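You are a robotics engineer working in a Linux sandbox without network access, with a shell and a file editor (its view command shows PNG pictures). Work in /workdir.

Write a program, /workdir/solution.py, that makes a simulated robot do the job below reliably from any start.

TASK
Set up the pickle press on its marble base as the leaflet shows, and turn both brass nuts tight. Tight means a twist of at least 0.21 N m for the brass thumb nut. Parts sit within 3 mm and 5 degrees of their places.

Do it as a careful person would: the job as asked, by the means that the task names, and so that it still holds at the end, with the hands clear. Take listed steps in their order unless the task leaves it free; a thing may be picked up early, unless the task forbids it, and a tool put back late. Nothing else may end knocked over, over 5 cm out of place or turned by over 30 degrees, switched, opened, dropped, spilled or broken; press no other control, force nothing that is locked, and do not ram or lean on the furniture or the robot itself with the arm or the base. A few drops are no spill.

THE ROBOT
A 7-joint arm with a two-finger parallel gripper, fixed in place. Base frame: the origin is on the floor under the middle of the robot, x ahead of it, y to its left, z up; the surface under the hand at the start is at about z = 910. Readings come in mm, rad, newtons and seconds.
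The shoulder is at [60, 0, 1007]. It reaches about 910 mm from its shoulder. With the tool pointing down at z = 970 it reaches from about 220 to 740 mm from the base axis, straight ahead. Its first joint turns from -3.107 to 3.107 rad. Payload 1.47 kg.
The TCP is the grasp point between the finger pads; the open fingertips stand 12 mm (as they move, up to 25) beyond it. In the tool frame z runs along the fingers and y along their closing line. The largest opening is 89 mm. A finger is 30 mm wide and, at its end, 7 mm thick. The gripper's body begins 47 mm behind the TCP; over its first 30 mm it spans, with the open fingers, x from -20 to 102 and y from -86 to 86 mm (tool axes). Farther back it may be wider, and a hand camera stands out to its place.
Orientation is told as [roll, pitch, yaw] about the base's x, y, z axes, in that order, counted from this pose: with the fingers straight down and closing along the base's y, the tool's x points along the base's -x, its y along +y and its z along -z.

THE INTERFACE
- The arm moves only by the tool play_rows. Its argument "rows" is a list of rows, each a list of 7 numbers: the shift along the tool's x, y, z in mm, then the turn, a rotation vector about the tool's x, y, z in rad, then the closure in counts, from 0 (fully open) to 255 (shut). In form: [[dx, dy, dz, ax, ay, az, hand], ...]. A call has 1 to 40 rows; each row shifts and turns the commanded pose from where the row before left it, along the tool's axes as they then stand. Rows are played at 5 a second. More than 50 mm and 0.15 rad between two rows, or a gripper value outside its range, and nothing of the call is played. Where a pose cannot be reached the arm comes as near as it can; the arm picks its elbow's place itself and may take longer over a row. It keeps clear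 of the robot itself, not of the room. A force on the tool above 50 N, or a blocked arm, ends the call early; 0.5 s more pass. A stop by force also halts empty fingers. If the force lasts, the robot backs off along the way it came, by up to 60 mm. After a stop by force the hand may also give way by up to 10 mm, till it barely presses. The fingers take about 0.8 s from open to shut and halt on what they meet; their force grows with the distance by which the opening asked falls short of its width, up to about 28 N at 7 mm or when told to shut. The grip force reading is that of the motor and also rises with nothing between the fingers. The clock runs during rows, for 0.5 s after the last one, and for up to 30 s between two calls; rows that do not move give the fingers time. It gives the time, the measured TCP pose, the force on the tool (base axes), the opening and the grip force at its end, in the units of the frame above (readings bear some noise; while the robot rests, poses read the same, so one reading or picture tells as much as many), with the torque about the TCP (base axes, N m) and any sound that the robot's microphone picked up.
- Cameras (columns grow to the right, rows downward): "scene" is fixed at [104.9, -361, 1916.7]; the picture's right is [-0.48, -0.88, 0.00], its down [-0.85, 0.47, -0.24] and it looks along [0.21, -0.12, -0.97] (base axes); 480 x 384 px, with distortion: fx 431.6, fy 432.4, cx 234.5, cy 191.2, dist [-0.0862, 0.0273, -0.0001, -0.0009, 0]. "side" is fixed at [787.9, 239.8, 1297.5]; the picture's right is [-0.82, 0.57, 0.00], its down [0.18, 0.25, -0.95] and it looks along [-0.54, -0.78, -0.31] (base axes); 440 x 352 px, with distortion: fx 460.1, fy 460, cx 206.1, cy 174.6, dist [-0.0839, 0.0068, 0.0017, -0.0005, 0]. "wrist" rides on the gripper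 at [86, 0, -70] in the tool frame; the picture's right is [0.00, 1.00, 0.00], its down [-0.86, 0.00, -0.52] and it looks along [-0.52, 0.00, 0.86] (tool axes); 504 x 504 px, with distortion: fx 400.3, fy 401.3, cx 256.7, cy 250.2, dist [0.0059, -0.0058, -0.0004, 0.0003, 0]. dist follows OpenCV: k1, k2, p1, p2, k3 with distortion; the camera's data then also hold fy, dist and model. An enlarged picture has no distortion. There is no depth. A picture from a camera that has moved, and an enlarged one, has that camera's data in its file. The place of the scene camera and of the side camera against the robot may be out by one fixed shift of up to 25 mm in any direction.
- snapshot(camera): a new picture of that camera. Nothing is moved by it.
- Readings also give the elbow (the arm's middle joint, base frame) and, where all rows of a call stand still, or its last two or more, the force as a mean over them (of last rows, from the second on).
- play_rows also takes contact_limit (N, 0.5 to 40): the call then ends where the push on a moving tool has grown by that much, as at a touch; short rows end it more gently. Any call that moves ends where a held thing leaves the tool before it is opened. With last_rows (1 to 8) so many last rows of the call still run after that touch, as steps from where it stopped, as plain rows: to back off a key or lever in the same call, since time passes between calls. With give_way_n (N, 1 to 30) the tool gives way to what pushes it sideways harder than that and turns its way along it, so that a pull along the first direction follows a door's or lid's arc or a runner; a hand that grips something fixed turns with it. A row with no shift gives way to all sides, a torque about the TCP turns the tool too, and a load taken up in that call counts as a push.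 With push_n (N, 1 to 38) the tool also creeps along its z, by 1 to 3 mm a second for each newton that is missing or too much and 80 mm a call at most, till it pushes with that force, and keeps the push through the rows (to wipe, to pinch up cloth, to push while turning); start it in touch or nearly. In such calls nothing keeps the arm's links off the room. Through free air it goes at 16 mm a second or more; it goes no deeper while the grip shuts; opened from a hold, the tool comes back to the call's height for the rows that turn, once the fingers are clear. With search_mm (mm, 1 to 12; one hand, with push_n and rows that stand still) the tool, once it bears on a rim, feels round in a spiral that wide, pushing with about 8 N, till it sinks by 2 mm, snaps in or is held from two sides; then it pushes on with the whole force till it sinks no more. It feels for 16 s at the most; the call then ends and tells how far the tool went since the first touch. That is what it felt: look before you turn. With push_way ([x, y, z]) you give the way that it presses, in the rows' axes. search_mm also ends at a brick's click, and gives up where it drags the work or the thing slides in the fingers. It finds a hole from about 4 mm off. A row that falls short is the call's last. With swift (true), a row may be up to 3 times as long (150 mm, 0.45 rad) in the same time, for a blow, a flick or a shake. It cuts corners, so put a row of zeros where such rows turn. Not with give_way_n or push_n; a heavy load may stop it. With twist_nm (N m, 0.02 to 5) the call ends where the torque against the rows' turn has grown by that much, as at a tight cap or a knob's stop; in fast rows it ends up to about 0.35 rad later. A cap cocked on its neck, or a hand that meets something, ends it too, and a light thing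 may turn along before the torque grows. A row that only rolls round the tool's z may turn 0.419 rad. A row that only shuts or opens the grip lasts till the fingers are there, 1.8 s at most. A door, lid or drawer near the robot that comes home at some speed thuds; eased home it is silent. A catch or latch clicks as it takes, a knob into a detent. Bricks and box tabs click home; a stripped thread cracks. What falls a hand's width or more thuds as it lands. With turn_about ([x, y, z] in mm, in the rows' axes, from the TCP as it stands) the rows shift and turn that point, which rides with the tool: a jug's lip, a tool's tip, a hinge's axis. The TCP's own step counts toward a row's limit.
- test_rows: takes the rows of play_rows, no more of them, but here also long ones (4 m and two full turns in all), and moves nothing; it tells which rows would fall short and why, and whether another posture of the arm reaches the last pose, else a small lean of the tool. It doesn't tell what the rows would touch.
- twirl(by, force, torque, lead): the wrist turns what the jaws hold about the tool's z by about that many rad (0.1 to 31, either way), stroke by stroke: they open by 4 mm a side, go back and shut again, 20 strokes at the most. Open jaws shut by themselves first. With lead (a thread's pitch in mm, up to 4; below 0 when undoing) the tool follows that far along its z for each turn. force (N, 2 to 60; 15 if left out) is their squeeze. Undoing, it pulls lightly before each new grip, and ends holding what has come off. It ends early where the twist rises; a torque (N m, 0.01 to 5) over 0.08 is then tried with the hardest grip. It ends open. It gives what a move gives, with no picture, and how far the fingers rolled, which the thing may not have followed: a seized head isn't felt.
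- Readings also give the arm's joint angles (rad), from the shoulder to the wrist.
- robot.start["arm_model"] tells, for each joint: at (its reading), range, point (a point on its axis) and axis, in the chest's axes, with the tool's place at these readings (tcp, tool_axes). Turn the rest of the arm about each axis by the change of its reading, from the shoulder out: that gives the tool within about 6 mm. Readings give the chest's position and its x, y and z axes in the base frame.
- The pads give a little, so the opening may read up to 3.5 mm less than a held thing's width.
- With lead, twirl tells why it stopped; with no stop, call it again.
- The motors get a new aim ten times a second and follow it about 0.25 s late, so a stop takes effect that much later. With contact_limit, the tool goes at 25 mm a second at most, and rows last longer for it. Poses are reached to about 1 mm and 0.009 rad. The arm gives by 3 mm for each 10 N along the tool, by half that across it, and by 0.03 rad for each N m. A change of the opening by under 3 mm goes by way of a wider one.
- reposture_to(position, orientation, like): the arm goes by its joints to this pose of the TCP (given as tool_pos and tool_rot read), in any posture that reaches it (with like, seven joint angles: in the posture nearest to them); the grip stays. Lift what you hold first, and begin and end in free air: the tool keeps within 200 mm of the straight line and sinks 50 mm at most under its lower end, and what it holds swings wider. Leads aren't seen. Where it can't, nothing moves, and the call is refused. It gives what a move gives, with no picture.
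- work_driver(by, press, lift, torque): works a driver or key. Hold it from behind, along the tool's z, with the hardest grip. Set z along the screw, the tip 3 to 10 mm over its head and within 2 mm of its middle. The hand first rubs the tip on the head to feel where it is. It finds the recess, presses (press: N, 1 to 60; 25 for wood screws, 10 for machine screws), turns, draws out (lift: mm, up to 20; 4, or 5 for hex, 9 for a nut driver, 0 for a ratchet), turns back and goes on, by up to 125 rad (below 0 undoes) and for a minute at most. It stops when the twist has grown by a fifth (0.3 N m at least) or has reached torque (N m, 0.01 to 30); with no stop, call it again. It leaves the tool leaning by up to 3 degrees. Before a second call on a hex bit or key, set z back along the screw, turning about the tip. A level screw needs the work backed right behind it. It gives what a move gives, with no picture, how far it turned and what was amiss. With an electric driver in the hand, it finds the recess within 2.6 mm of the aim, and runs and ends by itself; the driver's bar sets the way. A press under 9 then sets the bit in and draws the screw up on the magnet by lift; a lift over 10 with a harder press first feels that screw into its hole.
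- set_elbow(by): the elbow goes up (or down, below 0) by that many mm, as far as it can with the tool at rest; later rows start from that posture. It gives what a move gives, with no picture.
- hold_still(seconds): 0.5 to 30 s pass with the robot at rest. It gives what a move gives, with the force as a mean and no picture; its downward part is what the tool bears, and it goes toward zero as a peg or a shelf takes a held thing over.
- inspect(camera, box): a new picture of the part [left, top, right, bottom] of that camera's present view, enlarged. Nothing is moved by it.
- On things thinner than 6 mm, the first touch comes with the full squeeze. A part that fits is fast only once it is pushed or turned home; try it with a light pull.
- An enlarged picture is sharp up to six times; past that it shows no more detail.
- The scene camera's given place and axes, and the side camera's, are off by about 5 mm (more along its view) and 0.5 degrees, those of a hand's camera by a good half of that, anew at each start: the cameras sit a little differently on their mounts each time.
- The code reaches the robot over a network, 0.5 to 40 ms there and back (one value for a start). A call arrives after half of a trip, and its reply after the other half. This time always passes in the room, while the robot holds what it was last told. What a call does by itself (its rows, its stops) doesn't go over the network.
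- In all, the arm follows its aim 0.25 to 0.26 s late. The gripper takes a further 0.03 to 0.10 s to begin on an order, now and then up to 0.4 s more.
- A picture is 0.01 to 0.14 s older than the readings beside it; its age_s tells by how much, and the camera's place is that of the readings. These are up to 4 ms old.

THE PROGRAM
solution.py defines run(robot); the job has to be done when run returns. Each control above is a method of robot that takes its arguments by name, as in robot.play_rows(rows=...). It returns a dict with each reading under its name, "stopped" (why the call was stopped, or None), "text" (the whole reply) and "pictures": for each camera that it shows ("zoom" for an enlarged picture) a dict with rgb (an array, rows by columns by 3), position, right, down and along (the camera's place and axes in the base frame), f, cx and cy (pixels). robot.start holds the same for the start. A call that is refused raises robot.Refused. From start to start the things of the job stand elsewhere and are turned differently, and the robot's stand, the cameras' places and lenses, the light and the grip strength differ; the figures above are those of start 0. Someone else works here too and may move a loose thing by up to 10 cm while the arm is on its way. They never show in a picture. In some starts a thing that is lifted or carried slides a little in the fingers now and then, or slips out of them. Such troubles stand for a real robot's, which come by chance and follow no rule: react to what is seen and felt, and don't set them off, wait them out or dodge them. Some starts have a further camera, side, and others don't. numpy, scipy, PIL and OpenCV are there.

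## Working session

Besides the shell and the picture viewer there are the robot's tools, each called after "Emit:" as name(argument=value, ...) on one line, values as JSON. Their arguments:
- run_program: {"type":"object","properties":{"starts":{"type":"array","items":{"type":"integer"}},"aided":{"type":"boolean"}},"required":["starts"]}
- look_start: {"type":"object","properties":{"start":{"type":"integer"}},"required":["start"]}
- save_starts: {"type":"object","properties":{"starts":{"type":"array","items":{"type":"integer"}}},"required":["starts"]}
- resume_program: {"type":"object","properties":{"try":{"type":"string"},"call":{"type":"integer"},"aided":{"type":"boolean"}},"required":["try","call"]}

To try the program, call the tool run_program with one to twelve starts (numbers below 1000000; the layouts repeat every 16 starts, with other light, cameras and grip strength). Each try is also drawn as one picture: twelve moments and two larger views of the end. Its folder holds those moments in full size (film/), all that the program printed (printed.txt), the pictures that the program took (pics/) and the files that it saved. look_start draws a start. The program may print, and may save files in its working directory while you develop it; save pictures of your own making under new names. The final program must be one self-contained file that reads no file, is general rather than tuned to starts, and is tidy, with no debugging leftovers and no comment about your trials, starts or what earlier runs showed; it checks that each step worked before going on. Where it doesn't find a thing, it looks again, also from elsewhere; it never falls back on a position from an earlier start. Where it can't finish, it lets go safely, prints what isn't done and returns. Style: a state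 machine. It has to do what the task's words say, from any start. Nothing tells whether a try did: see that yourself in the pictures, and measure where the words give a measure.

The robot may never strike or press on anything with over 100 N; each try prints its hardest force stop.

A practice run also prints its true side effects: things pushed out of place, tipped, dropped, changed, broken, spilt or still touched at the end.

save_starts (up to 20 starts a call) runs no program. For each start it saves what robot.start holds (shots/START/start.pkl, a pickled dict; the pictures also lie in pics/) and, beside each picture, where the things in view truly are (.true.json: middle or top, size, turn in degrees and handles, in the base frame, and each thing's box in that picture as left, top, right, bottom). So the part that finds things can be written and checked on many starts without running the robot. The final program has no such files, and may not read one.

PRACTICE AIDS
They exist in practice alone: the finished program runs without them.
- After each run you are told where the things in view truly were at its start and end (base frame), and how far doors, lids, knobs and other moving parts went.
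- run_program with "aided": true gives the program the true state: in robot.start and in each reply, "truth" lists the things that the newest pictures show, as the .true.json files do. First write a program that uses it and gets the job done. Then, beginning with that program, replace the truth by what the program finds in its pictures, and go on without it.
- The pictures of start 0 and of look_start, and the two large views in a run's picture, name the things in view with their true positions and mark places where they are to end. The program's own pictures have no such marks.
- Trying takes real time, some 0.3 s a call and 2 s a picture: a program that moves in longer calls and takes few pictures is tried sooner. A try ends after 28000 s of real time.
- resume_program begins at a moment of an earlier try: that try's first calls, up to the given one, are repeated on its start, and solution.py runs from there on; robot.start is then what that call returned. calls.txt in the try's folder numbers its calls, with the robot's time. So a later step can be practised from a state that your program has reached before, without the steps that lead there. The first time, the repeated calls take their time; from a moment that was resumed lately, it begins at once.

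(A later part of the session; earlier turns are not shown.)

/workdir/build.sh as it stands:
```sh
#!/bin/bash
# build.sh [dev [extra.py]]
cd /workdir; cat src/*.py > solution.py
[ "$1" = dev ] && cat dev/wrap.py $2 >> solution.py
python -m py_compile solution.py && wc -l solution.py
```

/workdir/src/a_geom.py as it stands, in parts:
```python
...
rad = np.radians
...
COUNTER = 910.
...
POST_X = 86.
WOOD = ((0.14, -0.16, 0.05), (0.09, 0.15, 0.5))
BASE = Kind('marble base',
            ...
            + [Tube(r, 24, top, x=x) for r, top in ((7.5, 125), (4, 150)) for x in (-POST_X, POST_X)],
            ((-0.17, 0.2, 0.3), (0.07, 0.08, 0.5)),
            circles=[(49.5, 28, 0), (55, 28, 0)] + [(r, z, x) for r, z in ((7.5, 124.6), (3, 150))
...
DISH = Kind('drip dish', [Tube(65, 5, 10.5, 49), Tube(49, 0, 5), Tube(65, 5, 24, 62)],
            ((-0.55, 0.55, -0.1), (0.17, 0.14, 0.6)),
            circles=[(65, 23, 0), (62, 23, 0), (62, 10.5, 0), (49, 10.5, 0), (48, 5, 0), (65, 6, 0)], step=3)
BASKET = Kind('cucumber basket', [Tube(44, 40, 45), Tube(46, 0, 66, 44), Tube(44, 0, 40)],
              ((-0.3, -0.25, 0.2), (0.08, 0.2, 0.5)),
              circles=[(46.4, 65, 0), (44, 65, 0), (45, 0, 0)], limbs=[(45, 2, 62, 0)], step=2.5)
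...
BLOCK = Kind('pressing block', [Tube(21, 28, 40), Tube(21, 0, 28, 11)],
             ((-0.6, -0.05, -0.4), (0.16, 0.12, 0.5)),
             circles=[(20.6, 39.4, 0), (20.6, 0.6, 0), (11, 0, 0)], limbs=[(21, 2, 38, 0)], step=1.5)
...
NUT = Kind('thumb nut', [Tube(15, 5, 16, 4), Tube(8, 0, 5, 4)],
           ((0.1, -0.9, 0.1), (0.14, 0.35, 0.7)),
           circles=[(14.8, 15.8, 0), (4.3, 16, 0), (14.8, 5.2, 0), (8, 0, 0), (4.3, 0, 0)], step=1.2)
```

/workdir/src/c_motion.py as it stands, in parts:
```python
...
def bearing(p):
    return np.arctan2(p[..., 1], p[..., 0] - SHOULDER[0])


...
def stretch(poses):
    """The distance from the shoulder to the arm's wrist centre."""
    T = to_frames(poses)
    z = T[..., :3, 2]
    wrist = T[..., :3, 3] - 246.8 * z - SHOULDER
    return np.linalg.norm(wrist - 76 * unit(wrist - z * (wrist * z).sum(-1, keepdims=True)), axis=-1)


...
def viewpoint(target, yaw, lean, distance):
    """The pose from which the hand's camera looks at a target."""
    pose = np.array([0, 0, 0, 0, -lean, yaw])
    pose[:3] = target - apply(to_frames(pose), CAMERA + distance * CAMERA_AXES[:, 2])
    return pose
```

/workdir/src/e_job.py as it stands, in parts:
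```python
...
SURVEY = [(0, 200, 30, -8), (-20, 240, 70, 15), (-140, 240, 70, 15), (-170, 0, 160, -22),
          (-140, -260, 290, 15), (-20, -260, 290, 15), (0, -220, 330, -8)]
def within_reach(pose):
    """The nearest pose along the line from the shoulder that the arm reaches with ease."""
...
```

```bash
cd /workdir && cat src/e_job.py dev/wrap.py dev/ut.py
```

```text
# ---------------------------------------------------------------- the job

THREAD_LEAD, THREAD_LENGTH, TIGHT = 1.25, 6.5, 0.32
# Where the camera looks during the survey: the spot (outwards and leftwards from the base), the hand's yaw from
# the base's bearing, and its lean.
SURVEY = [(0, 200, 30, -8), (-20, 240, 70, 15), (-140, 240, 70, 15), (-170, 0, 160, -22),
          (-140, -260, 290, 15), (-20, -260, 290, 15), (0, -220, 330, -8)]


def within_reach(pose):
    """The nearest pose along the line from the shoulder that the arm reaches with ease."""
    out = np.r_[unit(pose[:2] - SHOULDER[:2]), 0, 0, 0, 0]
    for shift in sorted(range(-400, 200, 10), key=abs):
        if reachable(pose + shift * out, EASY_REACH - 3):
            return pose + shift * out
    raise Trouble('that place is out of reach')


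class Job:
    """The state machine: each state is a method that returns the next one."""

    def __init__(self, robot):
        self.robot, self.arm = robot, Arm(robot)
        self.base = Part(BASE)
        self.parts = [Part(DISH, (0, 0, 24), 4), Part(BASKET, (0, 0, 29), 6), Part(PLATE, (0, 0, 73.5), 22),
                      Part(BLOCK, (0, 0, 84.5), 26), Part(BAR, (0, 0, 125), 25),
                      Part(NUT, (POST_X, 0, 149.5), 0.5), Part(NUT, (-POST_X, 0, 149.5), 0.5)]
        self.part = self.base        # the part being worked on
        self.planes = []
        self.middle = None           # the middle of the workplace
        self.grasp = None            # the hand's frame in the part's frame, as planned
        self.in_hand = None          # the part's frame in the tool frame, as last measured
        self.aside = None            # where the part is being put, if not in its place
        self.final = None            # the hand's pose for letting go of it
        self.trouble = None

    def run(self):
        state = self.survey
        while state:
            try:
                state = state()
            except Trouble as trouble:
                print(f'{self.part.kind.name}: {trouble}')
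                self.trouble = trouble
                self.part.troubles += 1
                state = self.recover if self.part.troubles < 8 else self.give_up

    # ------------------------------------------------------------ what is known

    def known(self, but=None):
        return [p for p in [self.base] + self.parts if p.T is not None and p is not but]

    def others(self, part):
        return [(p.kind.solids, p.T) for p in self.known(part)]

    def room(self, without=None):
        return Room(self.middle, self.planes, self.known(without))

    def floor(self, but=None):
        """The height above which nothing loose can be, even if it has been moved unseen."""
        return max([COUNTER + 40] + [COUNTER + 24 + p.kind.height for p in self.parts if not p.done and p is not but])

    def place_of(self, part):
        """The frame in which a part belongs: on the base's axis, as far as the part that guides it allows."""
        goal = self.base.T @ frame(part.seat)
        if part.kind in (BASKET, PLATE, BLOCK):
            off = (self.parts[self.parts.index(part) - 1].T[:3, 3] - goal[:3, 3]) * [1, 1, 0]
            goal[:3, 3] += off - unit(off) * min(np.linalg.norm(off), 0.6)
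        return goal

    def goal(self):
        return self.place_of(self.part) if self.aside is None else self.aside

    def misplaced(self, part, T, sunk=0.):
        """How far a frame is from the part's place: sideways at the farthest end, upwards, and in tilt."""
        place = self.base.T @ frame(part.seat)
        ends = np.array([[0, 0, 0.]] if part.kind.round else [[POST_X, 0, 0], [-POST_X, 0, 0]])
        apart = [np.linalg.norm((apply(T, e) - apply(place, ends))[:, :2], axis=1).max() for e in (ends, -ends)]
        return min(apart), T[2, 3] - place[2, 3] + sunk, tilt(T)

    def surroundings(self, part, by):
        return apply(part.T, part.kind.surface(6))[::5, None] + by * np.vstack([np.eye(3), -np.eye(3)])

    def track(self, part, view, spread=9.):
        """Fits a resting part near where it was last seen."""
        step = 0.75 * part.kind.step
        shifts = grid(span(-spread, spread, step), span(-spread, spread, step), [0.])
        slack = [5, 5, 0.2, 0.001, 0.001, 0.05] if part is self.base else [5, 5, 3, 0.02, 0.02, 0.05]
        return search(part.kind, [part.T], shifts, [view], self.others(part), slack)

    def find_in(self, part, views):
        """Looks for a part all over these views."""
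        taken = [p.middle for p in self.known(part) if p.kind is part.kind]
        fit = find(part.kind, views, self.middle, self.others(part), taken)
        if fit.good and part is self.base:
            upright = frame([*fit.T[:2, 3], COUNTER], UP * heading(fit.T))
            if part.T is not None and upright[:3, 0] @ part.T[:3, 0] < 0:
                upright = upright @ frame(turn=UP * np.pi)
            fit = refine(BASE, upright, views, self.others(part), [5, 5, 0.2, 0.001, 0.001, 0.05])
        return fit

    def measure_in_hand(self):
        """Sees how the held part sits in the fingers now; it may have slid or turned."""
        part, hand = self.part, self.arm.T
        part.T = hand @ self.in_hand
        view = self.arm.look(self.surroundings(part, 12).reshape(-1, 3))
        step = 0.75 * part.kind.step
        shifts = grid(span(-7, 7, step), [0.], span(-5, 19, step)) @ hand[:3, :3].T
        slack = [4, 0.7, 4, 0.02 if GRIPS[part.kind].rim else 0.005, 0.02, 0.01]
        pinch, best = apply(hand, [0, 0, 18]), Fit(part.T)
        for turns in ([0], [-30, -20, -12, -6, 6, 12, 20, 30]):
            seeds = [about(pinch, hand[:3, 1] * rad(a)) @ part.T for a in turns]
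            fit = search(part.kind, seeds, shifts, [view], self.others(part), slack, hand[:3, :3])
            best = fit if fit.score > best.score + 0.03 else best
            if best.edges > 0.7:
                break
        if not best.good:
            raise Trouble('it cannot be made out between the fingers')
        part.T, self.in_hand = best.T, invert(hand) @ best.T

    def check_press(self, view):
        """Follows the base, and what is set up on it, if it has been moved."""
        fit = self.track(self.base, view, 6)
        if fit.edges < 0.55:
            fit = max(fit, self.find_in(self.base, [view]), key=lambda f: f.score)
        motion = fit.T @ invert(self.base.T)
        posts = apply(self.base.T, [[POST_X, 0, 150], [-POST_X, 0, 150]])
        if fit.good and np.abs(apply(motion, posts) - posts).max() > 1.2:
            for part in [self.base] + [p for p in self.parts if p.done]:
                part.T = motion @ part.T

    # ------------------------------------------------------------ moving about

    def travel(self, goal):
        arm = self.arm
        if arm.holding:
            room, floor = self.room(self.part), self.floor(self.part)
            body = held_points(self.part.kind, self.in_hand)
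        else:
            room, floor, body = self.room(), self.floor(), hand_points(round(arm.opening))
        arm.follow(room.route(arm.aim, goal, body, floor), 28 if arm.holding else 35)
        arm.settle(goal)

    def look_at(self, target, yaw):
        """Takes the camera to where it sees a target from above, at about this yaw."""
        room, body = self.room(), hand_points(round(self.arm.opening))
        for turn in rad([0, 40, -40, 90, -90, 150, -150]):
            around = bearing(target) + np.clip(yaw + turn - bearing(target), rad(35), rad(325))
            pose = viewpoint(target, around, 0., 300)
            pose[2] = max(pose[2], room.lowest(pose, body, self.floor())[0])
            if pose[2] < 1200:
                self.travel(within_reach(pose))
                return self.arm.look()
        raise Trouble('there is no room for a look')

    def tour(self):
        """Goes round the workplace, well above it, and takes pictures: (picture, hand) for each."""
        arm, ahead = self.arm, bearing(self.middle)
        out, left = np.array([np.cos(ahead), np.sin(ahead), 0]), np.array([-np.sin(ahead), np.cos(ahead), 0])
        arm.set_opening(FULL_OPENING)
        shots = []
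        for e, t, yaw, lean in SURVEY[::1 if arm.aim[5] - ahead < np.pi else -1]:
            spot = np.r_[self.middle[:2], COUNTER] + e * out + t * left
            pose = within_reach(viewpoint(spot, ahead + rad(yaw), rad(lean), 400 if lean > -15 else 340))
            if self.planes and not shots:
                self.travel(pose)
            else:
                arm.move(pose, 40)
                arm.settle()
            shots.append((arm.picture(), arm.hand()))
        return shots

    def withdraw(self, by):
        """Draws the open hand back from a part, upwards as far as the arm reaches."""
        arm = self.arm
        first = backed(arm.aim, min(by, 28))
        arm.follow([first[None], within_reach(raised(first, max(by - 28, 0)))[None]], 14)

    # ------------------------------------------------------------ finding things

    def survey(self):
        """Finds the workplace, checks the hand camera's mount, and maps the walls and the parts."""
        arm, picture = self.arm, self.robot.start['pictures']['scene']
        self.middle = View(picture).on_counter([[picture['cx'], picture['cy']]])[0]
        ahead = bearing(self.middle)
        start = np.r_[SHOULDER[0] + 340 * np.cos(ahead), 340 * np.sin(ahead), 1220, 0, 0, 0]
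        start[5] = np.clip(arm.aim[5], ahead + rad(20), ahead + rad(340))
        arm.move(start, 40)
        start[5] = ahead + rad(20 if start[5] - ahead < np.pi else 340)
        arm.move(start)
        arm.settle()
        shots = [(arm.picture(), arm.hand())]
        fit = self.find_in(self.base, [View(shots[0][0], counter=counter_colour([shots[0][0]]), hand=arm.hand())])
        if fit.good:
            self.middle = fit.T[:3, 3]
        shots += self.tour()

        pictures = [p for p, _ in shots]
        matches = match_pictures(pictures)
        arm.mount, arm.counter = calibrate(pictures, matches), counter_colour(pictures)
        views = [View(p, arm.mount, arm.counter, hand) for p, hand in shots]
        for part in [self.base] + self.parts:
            fit = self.find_in(part, views)
            part.T = fit.T if fit.good else None
        if self.base.T is None:
            raise Trouble('it is nowhere to be seen')
        self.middle = self.base.T[:3, 3]
        self.planes = steep_planes(triangulate(views, matches), np.array([p.middle for p in self.known()]))
        return self.next_part

    def next_part(self):
        self.part = next((p for p in self.parts if not p.done), None)
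        if self.part is None:
            self.part = self.base
            return self.finish
        return self.locate if self.part.T is None else self.approach

    def locate(self):
        """Looks for the part: first around where it was, from two sides, then all over the counter."""
        part, views = self.part, []
        part.T = None
        if part.hint is not None:
            self.arm.set_opening(FULL_OPENING)
            spot = np.r_[part.hint[:2], COUNTER + 20]
            for turn in (0, rad(60) * np.sign(bearing(spot) + np.pi - self.arm.aim[5])):
                views.append(self.look_at(spot, self.arm.aim[5] + turn))
        fit = self.find_in(part, views) if views else Fit(np.eye(4))
        if fit.edges < 0.6 or not fit.good:
            views += [View(p, self.arm.mount, self.arm.counter, hand) for p, hand in self.tour()]
            fit = self.find_in(part, views)
        if not fit.good:
            raise Trouble('it is nowhere to be seen')
        part.T, part.blocked = fit.T, []
        return self.approach

    # ------------------------------------------------------------ picking up

    def free_spots(self, part):
        """Frames on the open counter in front of the base where a part can be put down for a new grasp."""
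        room, ahead, spots = self.room(part), bearing(self.middle), []
        for r, a in grid([470, 420, 370], rad([0, 12, -12, 24, -24])):
            spot = frame([SHOULDER[0] + r * np.cos(ahead + a), r * np.sin(ahead + a), COUNTER], UP * (ahead + rad(60)))
            around = np.vstack([circle(k * (part.kind.radius + 45), 0, 6) for k in span(0.1, 1, 0.1)])
            if room.maps[0][room.cells(apply(spot, around))].max() < COUNTER + 1:
                spots.append(spot)
        return spots

    def hover(self, room, pose, opening):
        """The pose, back along the fingers, from which the hand looks at a part and goes in."""
        poses = np.array([backed(pose, by) for by in range(45, 160, 5)])
        free = poses[:, 2] >= room.lowest(poses, hand_points(opening), self.floor(), margin=6, above=25)
        return poses[free.argmax()] if free.any() else None

    def plan_pick(self):
        """Chooses the grasp, and with it whether the part goes to its place or first to a free spot."""
        part, grip = self.part, GRIPS[self.part.kind]
        room, whole = self.room(part), self.room()
        for aside in [None] + self.free_spots(part)[:3]:
            best, best_cost = None, np.inf
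            goal, entry = (self.place_of(part), part.entry) if aside is None else (aside, 20)
            for hold, hold_cost in holds(part.kind):
                if part.kind is NUT and aside is None and hold_cost:
                    continue
                ends = placings(room, part.kind, hold, goal, entry)
                for spin in spins(part.kind) if ends else ():
                    for roll in (0,) if part.kind.round else rad([0, 6, -6, 10, -10, 14, -14]):
                        grasp = about(UP * grip.middle, [roll, 0, 0]) @ spin @ hold
                        pose = to_pose(part.T @ grasp)
                        cost = hold_cost + 600 * abs(roll) + 30 * abs(pose[5] - self.arm.aim[5])
                        cost += min(c + 60 * abs(end[5] - pose[5]) for end, c in ends)
                        cost += 400 * sum(abs(to_frames(pose)[:3, 1] @ closing) > 0.88 for closing in part.blocked)
                        if cost >= best_cost or not reachable([pose, raised(pose, 60)]).all():
                            continue
                        cost += tightness(room, [backed(pose, by) for by in (0, 25, 50)], grip.opening)
                        hover = self.hover(whole, pose, grip.opening) if cost < best_cost else None
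                        if hover is not None and reachable(hover):
                            best, best_cost = (grasp, invert(spin @ hold), hover), cost
            if best:
                self.aside = aside
                self.grasp, self.in_hand, hover = best
                return hover
        raise Trouble('the hand finds no way to take it')

    def approach(self):
        """Goes to just above the part and sees whether it is still there."""
        part, arm = self.part, self.arm
        hover = self.plan_pick()
        arm.set_opening(GRIPS[part.kind].opening)
        self.travel(hover)
        view = arm.look(self.surroundings(part, 14).reshape(-1, 3))
        fit = self.track(part, view)
        if fit.edges < 0.7 or not fit.good:
            fit = max(fit, self.find_in(part, [view, arm.look()]), key=lambda f: f.score * f.good)
        if not fit.good:
            raise Trouble('it is no longer where it was')
        points = part.kind.surface(6) if not part.kind.round else np.array([[0, 0, 0], [0, 0, part.kind.height]])
        moved = np.abs(apply(fit.T, points) - apply(part.T, points)).max()
        part.T = fit.T
        if moved > 6:
            part.troubles += 0.5
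            return self.approach if part.troubles < 8 else self.give_up
        return self.take

    def take(self):
        """Lowers the fingers around the part, shuts them and lifts it."""
        part, arm, grip = self.part, self.arm, GRIPS[self.part.kind]
        pose = to_pose(part.T @ self.grasp, arm.aim[5])
        arm.move(backed(pose, (pose[:3] - arm.aim[:3]) @ arm.T[:3, 2] - 8))
        arm.settle()
        for _ in range(3):
            touched = arm.feel(pose)
            if not touched or arm.pose[2] - pose[2] < 3:
                break
        if arm.pose[2] - pose[2] >= 3:
            part.blocked.append(arm.T[:3, 1])
            raise Trouble('the fingers met something on their way down')
        if touched:
            arm.move(backed(arm.aim, 0.7))
        fit = self.track(part, arm.look(self.surroundings(part, 10).reshape(-1, 3)), 4)
        if not fit.good or np.abs(fit.T[:3, 3] - part.T[:3, 3]).max() > 5:
            raise Trouble('it is not between the fingers')
        arm.closure = 255
        arm.play(np.array([arm.aim] * 3))
        if abs(arm.opening - grip.width) > 2.5:
            raise Trouble(f'the fingers shut to {arm.opening:.1f} mm instead of {grip.width:.1f} mm')
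        arm.holding = True
        arm.move(raised(arm.aim, 12), 4)
        return self.carry

    # ------------------------------------------------------------ setting down

    def entry(self):
        return self.part.entry if self.aside is None else 20

    def plan_placing(self):
        part = self.part
        ends = placings(self.room(part), part.kind, invert(self.in_hand), self.goal(), self.entry())
        if not ends:
            raise Trouble('the hand finds no way to set it down')
        self.final = min(ends, key=lambda end: end[1] + 60 * abs(end[0][5] - self.arm.aim[5]))[0]

    def carry(self):
        """Takes the part to above its place, or as near to that as the arm reaches at a safe height."""
        part = self.part
        self.plan_placing()
        pose = raised(self.final, self.entry() + 10)
        pose[2] = max(pose[2], self.room(part).lowest(pose, held_points(part.kind, self.in_hand), self.floor(part), 6)[0])
        self.travel(within_reach(pose))
        return self.set_down

    def aim_at_goal(self):
        """Works out anew the pose that brings the part, as it now sits in the fingers, to its goal."""
        kind, goal, hand = self.part.kind, self.goal(), to_frames(self.final)
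        T = hand @ self.in_hand
        if kind is not NUT or self.aside is not None:
            lean = np.cross(T[:3, 2], goal[:3, 2])
            hand = frame(turn=unit(lean) * np.arcsin(min(np.linalg.norm(lean), 1))) @ hand
        if not kind.round:
            turn = heading(goal) - heading(hand @ self.in_hand)
            hand = frame(turn=UP * ((turn + np.pi / 2) % np.pi - np.pi / 2)) @ hand
        hand[:3, 3] += goal[:3, 3] - (hand @ self.in_hand)[:3, 3]
        self.final = to_pose(hand, self.final[5])
        if not reachable([self.final, raised(self.final, self.entry() + 3)], FULL_REACH + 1).all():
            raise Trouble('it sits in the fingers so that its place is out of reach')

    def lower(self):
        """Lowers the part from above its goal. Tells how far above the goal it has stopped."""
        arm = self.arm
        arm.settle(raised(self.final, self.entry() + 3))
        for _ in range(5):
            before = arm.pose[2]
            touched = arm.feel(raised(self.final, -4), step=2)
            if not touched or arm.pose[2] - self.final[2] < 1.2 or before - arm.pose[2] < 0.7:
                break
        return arm.pose[2] - self.final[2]

    def set_down(self):
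        """Lines the part up with its place and lowers it until it sits."""
        part, arm = self.part, self.arm
        self.measure_in_hand()
        self.check_press(arm.look())
        for _ in range(4):
            self.aim_at_goal()
            above = raised(self.final, self.entry() + 3)
            over = np.r_[above[:2], min(max(arm.aim[2], above[2]), above[2] + 3 + 40 * reachable(raised(above, 45))), above[3:]]
            for waypoint in (np.r_[arm.aim[:2], max(arm.aim[2], above[2]), arm.aim[3:]], over, above):
                if np.abs(waypoint - arm.aim).max() > 0.002:
                    arm.feel(waypoint)
            if np.linalg.norm(arm.aim[:3] - above[:3]) < 1.5:
                self.lower()
            self.measure_in_hand()
            off = part.T[:3, 3] - self.goal()[:3, 3]
            if self.aside is not None or (off[2] < 2.2 and np.linalg.norm(off[:2]) < 2.5):
                return self.screw if part.kind is NUT and self.aside is None else self.let_go
        raise Trouble('it does not go into its place')

    def let_go(self):
        part, arm = self.part, self.arm
        arm.set_opening(GRIPS[part.kind].width + 10)
        self.withdraw(60)
        return self.check_placed

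    def check_placed(self, sunk=0.):
        """Sees that the part sits in its place."""
        part, arm = self.part, self.arm
        fit = self.track(part, arm.look(self.surroundings(part, 12).reshape(-1, 3)), 6)
        if not fit.good:
            raise Trouble('it is not where it was let go')
        part.T = fit.T
        if self.aside is not None:
            return self.approach
        self.check_press(arm.look())
        sideways, upwards, leaning = self.misplaced(part, part.T, sunk)
        if sideways > 2.8 or abs(upwards) > 2.8 or leaning > rad(3.5):
            raise Trouble(f'it sits {sideways:.1f} mm beside and {upwards:.1f} mm above its place, '
                          f'tilted by {np.degrees(leaning):.1f} degrees')
        part.done = True
        return self.next_part

    # ------------------------------------------------------------ the nuts

    def screw(self):
        """Turns the nut down its stud until it is tight."""
        part, arm = self.part, self.arm
        start = arm.aim
        caught = arm.feel(raised(start, 3), step=1)
        arm.feel(start, step=1)
        arm.holding, rolled = False, 0.
        for _ in range(6):
            stopped = arm.call('twirl', by=31, force=15, torque=TIGHT, lead=THREAD_LEAD)
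            arm.aim = arm.pose
            rolled += arm.reading['fingers rolled']
            if stopped:
                break
        arm.closure = round(255 * (1 - GRIPS[NUT].opening / FULL_OPENING))
        if 'twist' not in stopped:
            raise Trouble('it does not get tight')
        self.withdraw(20)
        part.T = frame(-UP * THREAD_LENGTH) @ self.place_of(part)
        return self.check_placed(THREAD_LENGTH)

    # ------------------------------------------------------------ trouble, and the end

    def recover(self):
        part, arm = self.part, self.arm
        if part is self.base:
            return self.survey
        if arm.holding:
            self.aside = next(iter(self.free_spots(part)), None)
            arm.feel(raised(arm.aim, 5))
            return self.carry
        part.hint = arm.pose[:3] if isinstance(self.trouble, Lost) or part.T is None else part.middle
        if isinstance(self.trouble, Lost):
            part.T = None
            arm.call('hold_still', seconds=1.5)
        arm.set_opening(GRIPS[part.kind].opening)
        self.withdraw(60)
        return self.approach if part.blocked and part.T is not None else self.locate

    def finish(self):
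        self.travel(within_reach(np.r_[self.arm.aim[:2], 1180, 0, 0, self.arm.aim[5]]))
        print('The press is set up and both nuts are tight.')

    def give_up(self):
        print('Not done: ' + ', '.join(p.kind.name for p in self.parts if not p.done))


def run(robot):
    Job(robot).run()


# ======== development recorder ========
import pickle as _pk, time as _tm, traceback as _tb, io as _io, contextlib as _cl
_KN={'press base':BASE,'drip dish':DISH,'cucumber basket':BASKET,'wooden pressing plate':PLATE,'green pressing block':BLOCK,'cross bar':BAR,'brass thumb nut':NUT}
class _Rec:
    def __init__(s,r): s.r=r; s.start=r.start; s.Refused=r.Refused; s.log=[('start',{},r.start)]; s.truth=r.start.get('truth'); s.f=open('trace.txt','w'); s.t=0; s.fits=[]
    def w(s,*a): print(f'{len(s.log)-1:3d} {s.t:5.1f}',*a,file=s.f,flush=True)
    def __getattr__(s,n):
        def call(**k):
            try: r=getattr(s.r,n)(**k)
            except s.Refused as e: s.log.append((n,k,str(e))); s.w('REFUSED',n,e); raise
            s.log.append((n,k,r)); s.t=r.get('time_s',s.t)
            if r.get('pictures'): s.truth=r.get('truth')
            else:
                snd=[l for l in r['text'].split('\n') if 'sound' in l]
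                o={a:b for a,b in k.items() if a not in('rows','like','position','orientation')}
                s.w('   ',n[:5],len(k.get('rows',[])) or '',o or '',r.get('tool_pos'),np.round(np.degrees(r.get('tool_rot',0))).astype(int),'F',r.get('mean force',r.get('wrist_force')),'T',r.get('wrist_torque'),'w',r.get('width'),r.get('fingers rolled',''),(r.get('stopped') or '')[:70],snd or '')
            return r
        return call
def _cmp(rec,kind,T):
    c=apply(T,UP*kind.height/2); ts=[t for t in rec.truth or [] if _KN.get(t['name']) is kind]
    s=f'{kind.name} {np.round(c,1)} yaw {np.degrees(heading(T)):.1f} tilt {np.degrees(tilt(T)):.1f}'
    if ts:
        t=min(ts,key=lambda t:np.linalg.norm(t['centre']-c)); s+=f" ERR {np.round(c-t['centre'],1)} (yaw {t['yaw']:.0f} tilt {t['tilt']})"
    return s
_run=run
def run(robot):
    rec=_Rec(robot); g=globals()
    def wrap(name):
        f=getattr(Job,name)
        def h(self,*a,**k):
            rec.w('==',name,self.part.kind.name); t=_tm.process_time()
            try: return f(self,*a,**k)
            except Trouble as e: rec.w('!! TROUBLE',e); raise
            finally:
                if name=='survey':
                    rec.w('mount',np.round(self.arm.mount[:3],2),np.round(self.arm.mount[3:]*1000,1),'planes',[(np.round(n,3),round(d)) for n,d in self.planes],'cpu',round(_tm.process_time()-t,1))
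                    rec.truth=rec.start.get('truth')
                    for p in self.known(): rec.w('  ',_cmp(rec,p.kind,p.T))
                if name=='measure_in_hand': rec.w('  in hand',np.round(self.in_hand[:3,3],1),np.round(self.in_hand[:3,2],3))
        setattr(Job,name,h)
    for n in _STATES:
        if hasattr(Job,n): wrap(n)
    for n in ('search','find'):
        def mk(n,f):
            def h(kind,*a,**k):
                rec.depth=getattr(rec,'__dict__').get('depth',0)+1
                try: fit=f(kind,*a,**k)
                finally: rec.depth-=1
                if rec.depth==0:
                    rec.w('  ',n,f'e{fit.edges:.2f} c{fit.colour:.2f}',_cmp(rec,kind,fit.T)); rec.fits.append((len(rec.log)-1,n,kind.name,fit.T,fit.edges,fit.colour))
                return fit
            return h
        g[n]=mk(n,g[n])
    job=Job(rec)
    try: (g.get('_main') or (lambda j:j.run()))(job)
    except BaseException: rec.w(_tb.format_exc()); print(_tb.format_exc()[-500:])
    finally: _pk.dump(dict(log=rec.log,fits=rec.fits,mount=job.arm.mount,counter=job.arm.counter,planes=job.planes),open('log.pkl','wb'))
_STATES='survey locate approach take carry set_down let_go check_placed screw recover finish give_up measure_in_hand drag audit start_thread tighten put_down'.split()
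import sys,pickle,json,time,glob,os
exec(''.join(open(f).read() for f in sorted(glob.glob('/workdir/src/*.py'))))
np.set_printoptions(precision=2,suppress=True,linewidth=200)
KN={'press base':BASE,'drip dish':DISH,'cucumber basket':BASKET,'wooden pressing plate':PLATE,'green pressing block':BLOCK,'cross bar':BAR,'brass thumb nut':NUT}
def truths(tr):
    return [(KN[t['name']],frame([*t['centre'][:2],t['centre'][2]-KN[t['name']].height/2],[0,0,rad(t['yaw'])]),t) for t in tr or [] if t['name'] in KN]
def overlay(view,items,scale=2,others=()):
    im=cv2.resize(view.rgb[:,:,::-1],None,fx=scale,fy=scale,interpolation=cv2.INTER_CUBIC)
    for k,T in items:
        o=Outline(k,T,view,[(a.solids,b) for a,b in list(items)+list(others) if b is not T])
        for u in view.project(apply(T,o.points)):
            cv2.circle(im,tuple(int(c) for c in np.round((u+.5)*scale-.5)),1,(0,0,255) if k is not NUT else (255,0,0),-1)
    return im
def sheet(name,ims,cols,size):
    ims=[cv2.resize(i,(size,int(size*i.shape[0]/i.shape[1])),interpolation=cv2.INTER_AREA) for i in ims]
    ims=[np.pad(i,((0,size-i.shape[0]),(0,0),(0,0))) for i in ims]
    while len(ims)%cols: ims.append(np.zeros_like(ims[0]))
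    cv2.imwrite(name,np.vstack([np.hstack(ims[i:i+cols]) for i in range(0,len(ims),cols)]))
```

```bash
cd /workdir && python - <<'E'
import re
s=open('src/a_geom.py').read()
s=s.replace("WOOD = ((0.14, -0.16, 0.05), (0.09, 0.15, 0.5))","WOOD = ((0.15, -0.2, -0.05), (0.07, 0.11, 0.55))")
s=s.replace("((-0.17, 0.2, 0.3), (0.07, 0.08, 0.5))","((-0.11, 0.14, 0.4), (0.06, 0.07, 0.5))")
s=s.replace("((-0.55, 0.55, -0.1), (0.17, 0.14, 0.6))","((-0.34, 0.39, -0.1), (0.11, 0.12, 0.6))")
s=s.replace("((-0.3, -0.25, 0.2), (0.08, 0.2, 0.5))","((-0.21, -0.2, 0.35), (0.06, 0.12, 0.5))")
s=s.replace("((-0.6, -0.05, -0.4), (0.16, 0.12, 0.5))","((-0.46, -0.15, -0.45), (0.13, 0.11, 0.5))")
s=s.replace("((0.1, -0.9, 0.1), (0.14, 0.35, 0.7))","((0.15, -0.75, -0.1), (0.14, 0.28, 0.8))")
open('src/a_geom.py','w').write(s)
E
./build.sh dev; ls runs | tail -5
```

```text
1419 solution.py
016_start1
016_start4
016_start5
016_start8
016_start9
```

Emit:
run_program(starts=[0,1,2,3], aided=true)

```text
start 0: the program ran to its end; ended at 65 s after 46 calls; force stops 0; side effects: none; picture: runs/017_start0/film.png
truly, at the start (base frame, mm): press base middle [389.0, -502.0, 985.0], turned -135.0 degrees; drip dish middle [584.0, -340.0, 934.0], turned -143.0 degrees; cucumber basket middle [469.0, -283.0, 955.0], turned -143.0 degrees; wooden pressing plate middle [278.0, -688.0, 940.0], turned -138.0 degrees; green pressing block middle [217.0, -628.0, 942.0], turned -138.0 degrees; cross bar middle [161.0, -704.0, 939.0], turned -48.0 degrees; brass thumb nut middle [199.0, -560.0, 930.0], turned -138.0 degrees; brass thumb nut middle [153.0, -601.0, 930.0], turned -138.0 degrees; dish board middle [531.0, -316.0, 916.0], turned -143.0 degrees
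truly, at the end (base frame, mm): press base middle [389.0, -502.0, 985.0], turned -135.0 degrees; drip dish middle [584.0, -340.0, 934.0], turned -143.0 degrees; cucumber basket middle [469.0, -283.0, 955.0], turned -143.0 degrees; wooden pressing plate middle [278.0, -688.0, 940.0], turned -138.0 degrees; green pressing block middle [217.0, -628.0, 942.0], turned -138.0 degrees; cross bar middle [161.0, -704.0, 939.0], turned -48.0 degrees; brass thumb nut middle [199.0, -560.0, 930.0], turned -138.0 degrees; brass thumb nut middle [153.0, -601.0, 930.0], turned -138.0 degrees; blender plug middle [-53.0, -562.0, 1060.0], turned 135.0 degrees; dish board middle [531.0, -316.0, 916.0], turned -143.0 degrees
truly, parts that move: browning dial turns from 0 (shut) to 250 (open) degrees: 0 at the start, 0 to 0 on the way, 0 at the end
marble base: that place is out of reach
marble base: that place is out of reach
marble base: that place is out of reach
marble base: that place is out of reach
marble base: that place is out of reach
marble base: that place is out of reach
marble base: that place is out of reach
marble base: that place is out of reach
Not done: drip dish, cucumber basket, pressing plate, pressing block, cross bar, thumb nut, thumb nut

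start 1: the program ran to its end; ended at 56 s after 46 calls; force stops 0; side effects: none; picture: runs/017_start1/film.png
truly, at the start (base frame, mm): press base middle [389.0, -502.0, 985.0], turned -135.0 degrees; drip dish middle [594.0, -370.0, 934.0], turned -135.0 degrees; cucumber basket middle [469.0, -289.0, 955.0], turned -162.0 degrees; wooden pressing plate middle [287.0, -677.0, 940.0], turned -134.0 degrees; green pressing block middle [190.0, -645.0, 942.0], turned -142.0 degrees; cross bar middle [172.0, -702.0, 939.0], turned -44.0 degrees; brass thumb nut middle [209.0, -584.0, 930.0], turned -62.0 degrees; brass thumb nut middle [156.0, -600.0, 930.0], turned -134.0 degrees; blender plug middle [-53.0, -562.0, 1060.0], turned 135.0 degrees
truly, at the end (base frame, mm): press base middle [389.0, -502.0, 985.0], turned -135.0 degrees; drip dish middle [594.0, -370.0, 934.0], turned -135.0 degrees; cucumber basket middle [469.0, -289.0, 955.0], turned -162.0 degrees; wooden pressing plate middle [287.0, -677.0, 940.0], turned -134.0 degrees; green pressing block middle [190.0, -645.0, 942.0], turned -142.0 degrees; cross bar middle [172.0, -702.0, 939.0], turned -44.0 degrees; brass thumb nut middle [209.0, -584.0, 930.0], turned -62.0 degrees; brass thumb nut middle [156.0, -600.0, 930.0], turned -134.0 degrees; dish board middle [537.0, -353.0, 916.0], turned -135.0 degrees
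truly, parts that move: cancel button slides from 0 (shut) to 2 (open) mm: -0 at the start, -0 to -0 on the way, -0 at the end; browning dial turns from 0 (shut) to 250 (open) degrees: 0 at the start, 0 to 0 on the way, 0 at the end; bowl cupboard drawer slides from 0 (shut) to 475 (open) mm: 0 at the start, 0 to 0 on the way, 0 at the end
marble base: that place is out of reach
marble base: that place is out of reach
marble base: that place is out of reach
marble base: that place is out of reach
marble base: that place is out of reach
marble base: that place is out of reach
marble base: that place is out of reach
marble base: that place is out of reach
Not done: drip dish, cucumber basket, pressing plate, pressing block, cross bar, thumb nut, thumb nut

start 2: the program ran to its end; ended at 37 s after 26 calls; force stops 0; side effects: none; picture: runs/017_start2/film.png
truly, at the start (base frame, mm): press base middle [354.0, -423.0, 985.0], turned 139.0 degrees; drip dish middle [594.0, -370.0, 934.0], turned -135.0 degrees; cucumber basket middle [454.0, -300.0, 955.0], turned 105.0 degrees; wooden pressing plate middle [298.0, -673.0, 940.0], turned -134.0 degrees; green pressing block middle [233.0, -618.0, 942.0], turned -134.0 degrees; cross bar middle [183.0, -699.0, 939.0], turned -44.0 degrees; brass thumb nut middle [287.0, -518.0, 918.0], turned -57.0 degrees; brass thumb nut middle [164.0, -615.0, 930.0], turned -128.0 degrees; blender plug middle [-53.0, -562.0, 1060.0], turned 135.0 degrees
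truly, at the end (base frame, mm): press base middle [354.0, -423.0, 985.0], turned 139.0 degrees; drip dish middle [594.0, -370.0, 934.0], turned -135.0 degrees; cucumber basket middle [454.0, -300.0, 955.0], turned 105.0 degrees; wooden pressing plate middle [298.0, -673.0, 940.0], turned -134.0 degrees; green pressing block middle [233.0, -618.0, 942.0], turned -134.0 degrees; cross bar middle [183.0, -699.0, 939.0], turned -44.0 degrees; brass thumb nut middle [287.0, -518.0, 918.0], turned -57.0 degrees; brass thumb nut middle [164.0, -615.0, 930.0], turned -128.0 degrees; blender plug middle [-53.0, -562.0, 1060.0], turned 135.0 degrees; dish board middle [537.0, -353.0, 916.0], turned -135.0 degrees
marble base: that place is out of reach
marble base: that place is out of reach
marble base: that place is out of reach
marble base: that place is out of reach
marble base: that place is out of reach
marble base: that place is out of reach
marble base: that place is out of reach
marble base: that place is out of reach
Not done: drip dish, cucumber basket, pressing plate, pressing block, cross bar, thumb nut, thumb nut

start 3: the program ran to its end; ended at 63 s after 46 calls; force stops 0; side effects: none; picture: runs/017_start3/film.png
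truly, at the start (base frame, mm): press base middle [389.0, -502.0, 985.0], turned -135.0 degrees; drip dish middle [594.0, -370.0, 934.0], turned -135.0 degrees; cucumber basket middle [472.0, -330.0, 955.0], turned -135.0 degrees; wooden pressing plate middle [312.0, -672.0, 940.0], turned -135.0 degrees; green pressing block middle [248.0, -616.0, 942.0], turned -135.0 degrees; cross bar middle [196.0, -695.0, 939.0], turned -45.0 degrees; brass thumb nut middle [226.0, -549.0, 930.0], turned -135.0 degrees; brass thumb nut middle [175.0, -584.0, 930.0], turned -1.0 degrees; dish board middle [537.0, -353.0, 916.0], turned -135.0 degrees; pickling cucumber middle [795.0, -68.0, 934.0], turned -177.0 degrees
truly, at the end (base frame, mm): press base middle [389.0, -502.0, 985.0], turned -135.0 degrees; drip dish middle [594.0, -370.0, 934.0], turned -135.0 degrees; cucumber basket middle [472.0, -330.0, 955.0], turned -135.0 degrees; wooden pressing plate middle [312.0, -672.0, 940.0], turned -135.0 degrees; green pressing block middle [248.0, -616.0, 942.0], turned -135.0 degrees; cross bar middle [196.0, -695.0, 939.0], turned -45.0 degrees; brass thumb nut middle [226.0, -549.0, 930.0], turned -135.0 degrees; brass thumb nut middle [175.0, -584.0, 930.0], turned -1.0 degrees; dish board middle [537.0, -353.0, 916.0], turned -135.0 degrees; blender plug middle [-53.0, -562.0, 1060.0], turned 135.0 degrees
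truly, parts that move: cancel button slides from 0 (shut) to 2 (open) mm: -0 at the start, -0 to -0 on the way, -0 at the end; browning dial turns from 0 (shut) to 250 (open) degrees: 0 at the start, 0 to 0 on the way, 0 at the end; bowl cupboard drawer slides from 0 (shut) to 475 (open) mm: 0 at the start, 0 to 0 on the way, 0 at the end
marble base: that place is out of reach
marble base: that place is out of reach
marble base: that place is out of reach
marble base: that place is out of reach
marble base: that place is out of reach
marble base: that place is out of reach
marble base: that place is out of reach
marble base: that place is out of reach
Not done: drip dish, cucumber basket, pressing plate, pressing block, cross bar, thumb nut, thumb nut
```

```bash
cd /workdir && head -40 runs/017_start0/trace.txt; head -30 runs/017_start2/trace.txt
cat > /tmp/a.py <<'E'
exec(open('/workdir/dev/ut.py').read())
for mid in ([389,-502],[354,-423],[600,0],[400,450]):
  middle=np.r_[mid,910.]; ahead=bearing(middle)
  out, left = np.array([np.cos(ahead), np.sin(ahead), 0]), np.array([-np.sin(ahead), np.cos(ahead), 0])
  for e,t,yaw,lean in SURVEY:
    spot = np.r_[middle[:2], COUNTER] + e * out + t * left
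    p=viewpoint(spot, ahead + rad(yaw), rad(lean), 400 if lean > -15 else 340)
    try: q=within_reach(p)
    except Trouble: q=None
    print(mid,p[:3],np.degrees(p[5]-bearing(p)),stretch(p),None if q is None else q[:3])
E
python /tmp/a.py
```

```text
  0   0.0 == survey marble base
  1   1.8     play_ 6  [223.4, -297.9, 1222.2] [0 0 0] F [-0.1, 0.5, -0.4] T [-0.03, -0.01, 0.0] w 88.8   
  2   3.5     play_ 6  [224.3, -298.4, 1221.0] [  0   0 -41] F [0.1, 0.5, 0.5] T [0.03, 0.0, 0.01] w 88.8   
  3   4.2     repos   [223.6, -298.1, 1220.3] [  0   0 -41] F [-0.2, -0.2, 0.2] T [-0.02, -0.01, -0.03] w 88.8   
  4   4.2    find e0.61 c0.81 marble base [ 371.5 -477.9 1002.6] yaw 45.5 tilt 1.0 ERR [-17.5  24.1  17.6] (yaw -135 tilt 0)
  5   7.8     play_ 2  [223.7, -298.0, 1220.3] [  0   0 -41] F [0.09, 0.27, -0.09] T [0.02, 0.0, -0.04] w 88.8   
  5   7.8 !! TROUBLE that place is out of reach
  5   7.8 mount [0. 0. 0.] [0. 0. 0.] planes [] cpu 2.7
  5   7.8 == recover marble base
  5   7.8 == survey marble base
  6   8.6     repos   [223.7, -298.0, 1220.3] [  0   0 -41] F [0.8, 0.2, -0.4] T [-0.03, 0.01, 0.02] w 88.8   
  7   8.6    find e0.63 c0.80 marble base [ 371.3 -477.1 1003.3] yaw 45.3 tilt 1.1 ERR [-17.7  24.9  18.3] (yaw -135 tilt 0)
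  8  12.0     play_ 2  [223.7, -298.0, 1220.3] [  0   0 -41] F [-0.11, -0.2, 0.04] T [0.0, -0.01, 0.0] w 88.8   
  8  12.0 !! TROUBLE that place is out of reach
  8  12.0 mount [0. 0. 0.] [0. 0. 0.] planes [] cpu 2.5
  8  12.0 == recover marble base
  8  12.0 == survey marble base
  9  12.7     repos   [223.7, -298.0, 1220.3] [  0   0 -41] F [-0.3, 0.0, 0.4] T [0.01, -0.05, 0.0] w 88.8   
 10  12.7    find e0.62 c0.80 marble base [ 371.3 -477.  1003.3] yaw 45.3 tilt 1.1 ERR [-17.7  25.   18.3] (yaw -135 tilt 0)
 11  16.4     play_ 2  [223.7, -298.0, 1220.3] [  0   0 -41] F [-0.14, -0.03, -0.1] T [-0.05, 0.02, 0.0] w 88.8   
 11  16.4 !! TROUBLE that place is out of reach
 11  16.4 mount [0. 0. 0.] [0. 0. 0.] planes [] cpu 2.8
 11  16.4 == recover marble base
 11  16.4 == survey marble base
 12  17.1     repos   [223.7, -298.0, 1220.3] [  0   0 -41] F [0.2, 0.2, 0.7] T [0.0, -0.01, 0.01] w 88.8   
 13  17.1    find e0.65 c0.83 marble base [ 368.6 -490.7  998.8] yaw 44.7 tilt 0.5 ERR [-20.4  11.3  13.8] (yaw -135 tilt 0)
 14  20.6     play_ 2  [223.7, -298.0, 1220.3] [  0   0 -41] F [-0.09, -0.14, -0.28] T [0.02, 0.0, -0.03] w 88.8   
 15  22.6     play_ 7  [437.2, -319.2, 1196.2] [  0   8 -28] F [0.5, 0.3, -0.3] T [-0.02, -0.06, 0.01] w 88.8   
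 16  23.4     repos   [436.0, -321.1, 1197.0] [  0   8 -28] F [0.5, -0.2, -0.7] T [0.02, 0.02, -0.01] w 88.8   
 18  25.7     play_ 9  [379.2, -386.1, 1141.9] [  0 -15  12] F [-0.2, 0.2, -0.3] T [-0.01, 0.0, -0.01] w 88.8   
 19  26.5     repos   [379.4, -385.9, 1142.1] [  0 -15  12] F [0.4, -0.1, -0.2] T [0.03, 0.0, 0.01] w 88.8   
 21  28.0     play_ 5  [314.9, -285.4, 1143.4] [  0 -15  12] F [-0.5, 0.2, -0.5] T [0.01, -0.01, 0.01] w 88.8   
 22  28.7     repos   [314.7, -284.7, 1141.6] [  0 -15  12] F [0.7, -0.5, -0.3] T [0.04, -0.04, 0.01] w 88.8   
 24  32.7     play_ 17  [279.0, -346.6, 1147.6] [  0  22 102] F [-0.8, 0.3, 0.5] T [-0.01, 0.01, -0.01] w 88.8   
 25  33.4     repos   [278.5, -347.6, 1148.8] [  0  22 102] F [0.6, 0.1, 0.4] T [-0.04, 0.0, 0.0] w 88.8   
 27  38.4     play_ 22  [189.4, -363.1, 1141.3] [   0  -15 -128] F [-0.9, -0.1, -0.7] T [0.0, -0.01, 0.0] w 88.8   
 28  39.1     repos   [189.3, -363.0, 1141.5] [   0  -15 -128] F [0.0, 0.1, -0.1] T [0.02, 0.01, -0.01] w 88.8   
 30  40.6     play_ 5  [254.0, -464.9, 1141.1] [   0  -15 -128] F [0.6, -0.2, 0.4] T [-0.03, -0.02, 0.0] w 88.8   
 31  41.4     repos   [253.4, -465.9, 1142.1] [   0  -15 -128] F [-0.8, -0.7, -0.6] T [-0.04, 0.03, 0.0] w 88.8   
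 32  41.4 !! TROUBLE that place is out of reach
  0   0.0 == survey marble base
  1   2.1     play_ 7  [235.5, -291.8, 1219.5] [0 0 0] F [0.8, -0.3, 0.0] T [0.03, 0.04, -0.01] w 88.8   
  2   3.8     play_ 6  [234.6, -292.0, 1219.7] [  0   0 -39] F [0.4, 0.6, 0.5] T [0.02, 0.01, 0.03] w 88.8   
  3   4.6     repos   [234.5, -292.1, 1219.7] [  0   0 -39] F [-0.9, 0.2, 0.3] T [-0.02, 0.03, 0.0] w 88.8   
  4   4.6    find e0.71 c0.85 marble base [ 346.8 -415.   988.7] yaw 138.6 tilt 1.0 ERR [-7.2  8.   3.7] (yaw 139 tilt 0)
  5   8.2     play_ 2  [234.5, -292.1, 1219.7] [  0   0 -39] F [-0.4, 0.24, -0.07] T [0.01, -0.01, 0.01] w 88.8   
  5   8.2 !! TROUBLE that place is out of reach
  5   8.2 mount [0. 0. 0.] [0. 0. 0.] planes [] cpu 2.7
  5   8.2 == recover marble base
  5   8.2 == survey marble base
  6   9.0     repos   [234.3, -292.2, 1219.8] [  0   0 -39] F [-0.2, 0.4, -0.1] T [0.03, 0.0, -0.05] w 88.8   
  7   9.0    find e0.71 c0.85 marble base [ 346.9 -414.7  988.9] yaw 138.6 tilt 1.0 ERR [-7.1  8.3  3.9] (yaw 139 tilt 0)
  8  12.4     play_ 2  [234.5, -292.1, 1219.7] [  0   0 -39] F [-0.18, 0.11, 0.29] T [0.04, 0.01, 0.01] w 88.8   
  8  12.4 !! TROUBLE that place is out of reach
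  8  12.4 mount [0. 0. 0.] [0. 0. 0.] planes [] cpu 2.6
  8  12.4 == recover marble base
  8  12.4 == survey marble base
  9  13.2     repos   [234.5, -292.0, 1219.7] [  0   0 -39] F [-0.1, 0.1, -0.4] T [0.03, 0.0, 0.04] w 88.8   
 10  13.2    find e0.70 c0.85 marble base [ 346.9 -415.   988.4] yaw 138.6 tilt 0.9 ERR [-7.1  8.   3.4] (yaw 139 tilt 0)
 11  16.8     play_ 2  [234.5, -292.0, 1219.7] [  0   0 -39] F [-0.36, 0.25, 0.0] T [0.01, -0.02, -0.04] w 88.8   
 11  16.8 !! TROUBLE that place is out of reach
 11  16.8 mount [0. 0. 0.] [0. 0. 0.] planes [] cpu 2.7
 11  16.8 == recover marble base
 11  16.8 == survey marble base
 12  17.5     repos   [234.5, -292.1, 1219.7] [  0   0 -39] F [1.0, 0.4, 0.1] T [0.03, 0.02, -0.01] w 88.8   
 13  17.5    find e0.70 c0.85 marble base [ 346.9 -415.   988.4] yaw 138.6 tilt 0.9 ERR [-7.1  8.   3.4] (yaw 139 tilt 0)
 14  20.9     play_ 2  [234.5, -292.0, 1219.7] [  0   0 -39] F [0.5, -0.12, -0.13] T [-0.02, -0.01, 0.01] w 88.8   
 14  20.9 !! TROUBLE that place is out of reach
 14  20.9 mount [0. 0. 0.] [0. 0. 0.] planes [] cpu 2.5
 14  20.9 == recover marble base
[389, -502] [ 483.31 -355.58 1196.56] 13.269806965310321 677.1335471627333 [ 437.37 -316.99 1196.56]
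[389, -502] [ 396.56 -396.59 1141.85] 62.92092111298715 555.4010001796107 [ 396.56 -396.59 1141.85]
[389, -502] [ 330.78 -296.22 1141.85] 60.80916544723006 471.1935255128634 [ 330.78 -296.22 1141.85]
[389, -502] [ 295.92 -360.24 1148.58] 160.02000168636349 439.65065617422465 [ 295.92 -360.24 1148.58]
[389, -502] [ 206.82 -377.46 1141.85] 301.9849621522336 471.07445707011544 [ 206.82 -377.46 1141.85]
[389, -502] [ 272.6  -477.83 1141.85] 299.2539864779979 555.4457460351742 [ 272.6  -477.83 1141.85]
[389, -502] [ 200.38 -541.01 1196.56] 348.6940081124353 681.9744722416006 None
[354, -423] [ 444.29 -274.06 1196.56] 10.295914087345553 618.7417626055 None
[354, -423] [ 358.68 -317.42 1141.85] 61.542635113864065 494.20302547831363 [ 358.68 -317.42 1141.85]
[354, -423] [ 290.2  -218.88 1141.85] 58.357606962942654 421.9296518398186 [ 290.2  -218.88 1141.85]
[354, -423] [ 257.09 -283.83 1148.58] 160.02492575847268 392.6012220450899 [ 257.09 -283.83 1148.58]
[354, -423] [ 168.5  -303.47 1141.85] 305.1270220613918 421.5836532126722 [ 168.5  -303.47 1141.85]
[354, -423] [ 236.99 -402.01 1141.85] 301.0387203566919 494.14568429040355 [ 236.99 -402.01 1141.85]
[354, -423] [ 166.51 -467.13 1196.56] 351.9563277620928 623.9062045817469 None
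[600, 0] [ 529.23  159.14 1196.56] 11.265359123377243 635.2033374231598 None
[600, 0] [ 515.98   64.1  1141.85] 61.99766499446271 511.3933612415204 [ 515.98   64.1  1141.85]
[600, 0] [ 395.98   64.1  1141.85] 59.19815397946116 435.2107493367008 [ 395.98   64.1  1141.85]
[600, 0] [ 430.41   -0.15 1148.58] 160.02325260893355 405.07324073104616 [ 430.41   -0.15 1148.58]
[600, 0] [ 395.98  -84.1  1141.85] 304.0535630484812 434.94491864649007 [ 395.98  -84.1  1141.85]
[600, 0] [ 515.98  -84.1  1141.85] 300.4504186080209 511.3720057115291 [ 515.98  -84.1  1141.85]
[600, 0] [ 529.23 -179.14 1196.56] 350.89575586096015 640.2761204283419 None
[400, 450] [ 230.36  489.47 1196.56] 12.117692021234598 651.5866825160365 [ 223.79  470.59 1196.56]
[400, 450] [ 298.2   421.61 1141.85] 62.393048657644975 528.5611370437078 [ 298.2   421.61 1141.85]
[400, 450] [ 225.86  325.86 1141.85] 59.903088848158056 448.94718905269866 [ 225.86  325.86 1141.85]
[400, 450] [ 297.89  314.6  1148.58] 160.02183749338164 418.1640048376599 [ 297.89  314.6  1148.58]
[400, 450] [ 344.11  236.52 1141.85] 303.1501318717523 448.74703145330545 [ 344.11  236.52 1141.85]
[400, 450] [ 416.45  332.26 1141.85] 299.93848626847 528.5693267015076 [ 416.45  332.26 1141.85]
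[400, 450] [ 500.27  285.54 1196.56] 349.9609535210951 656.5681970957644 None
```

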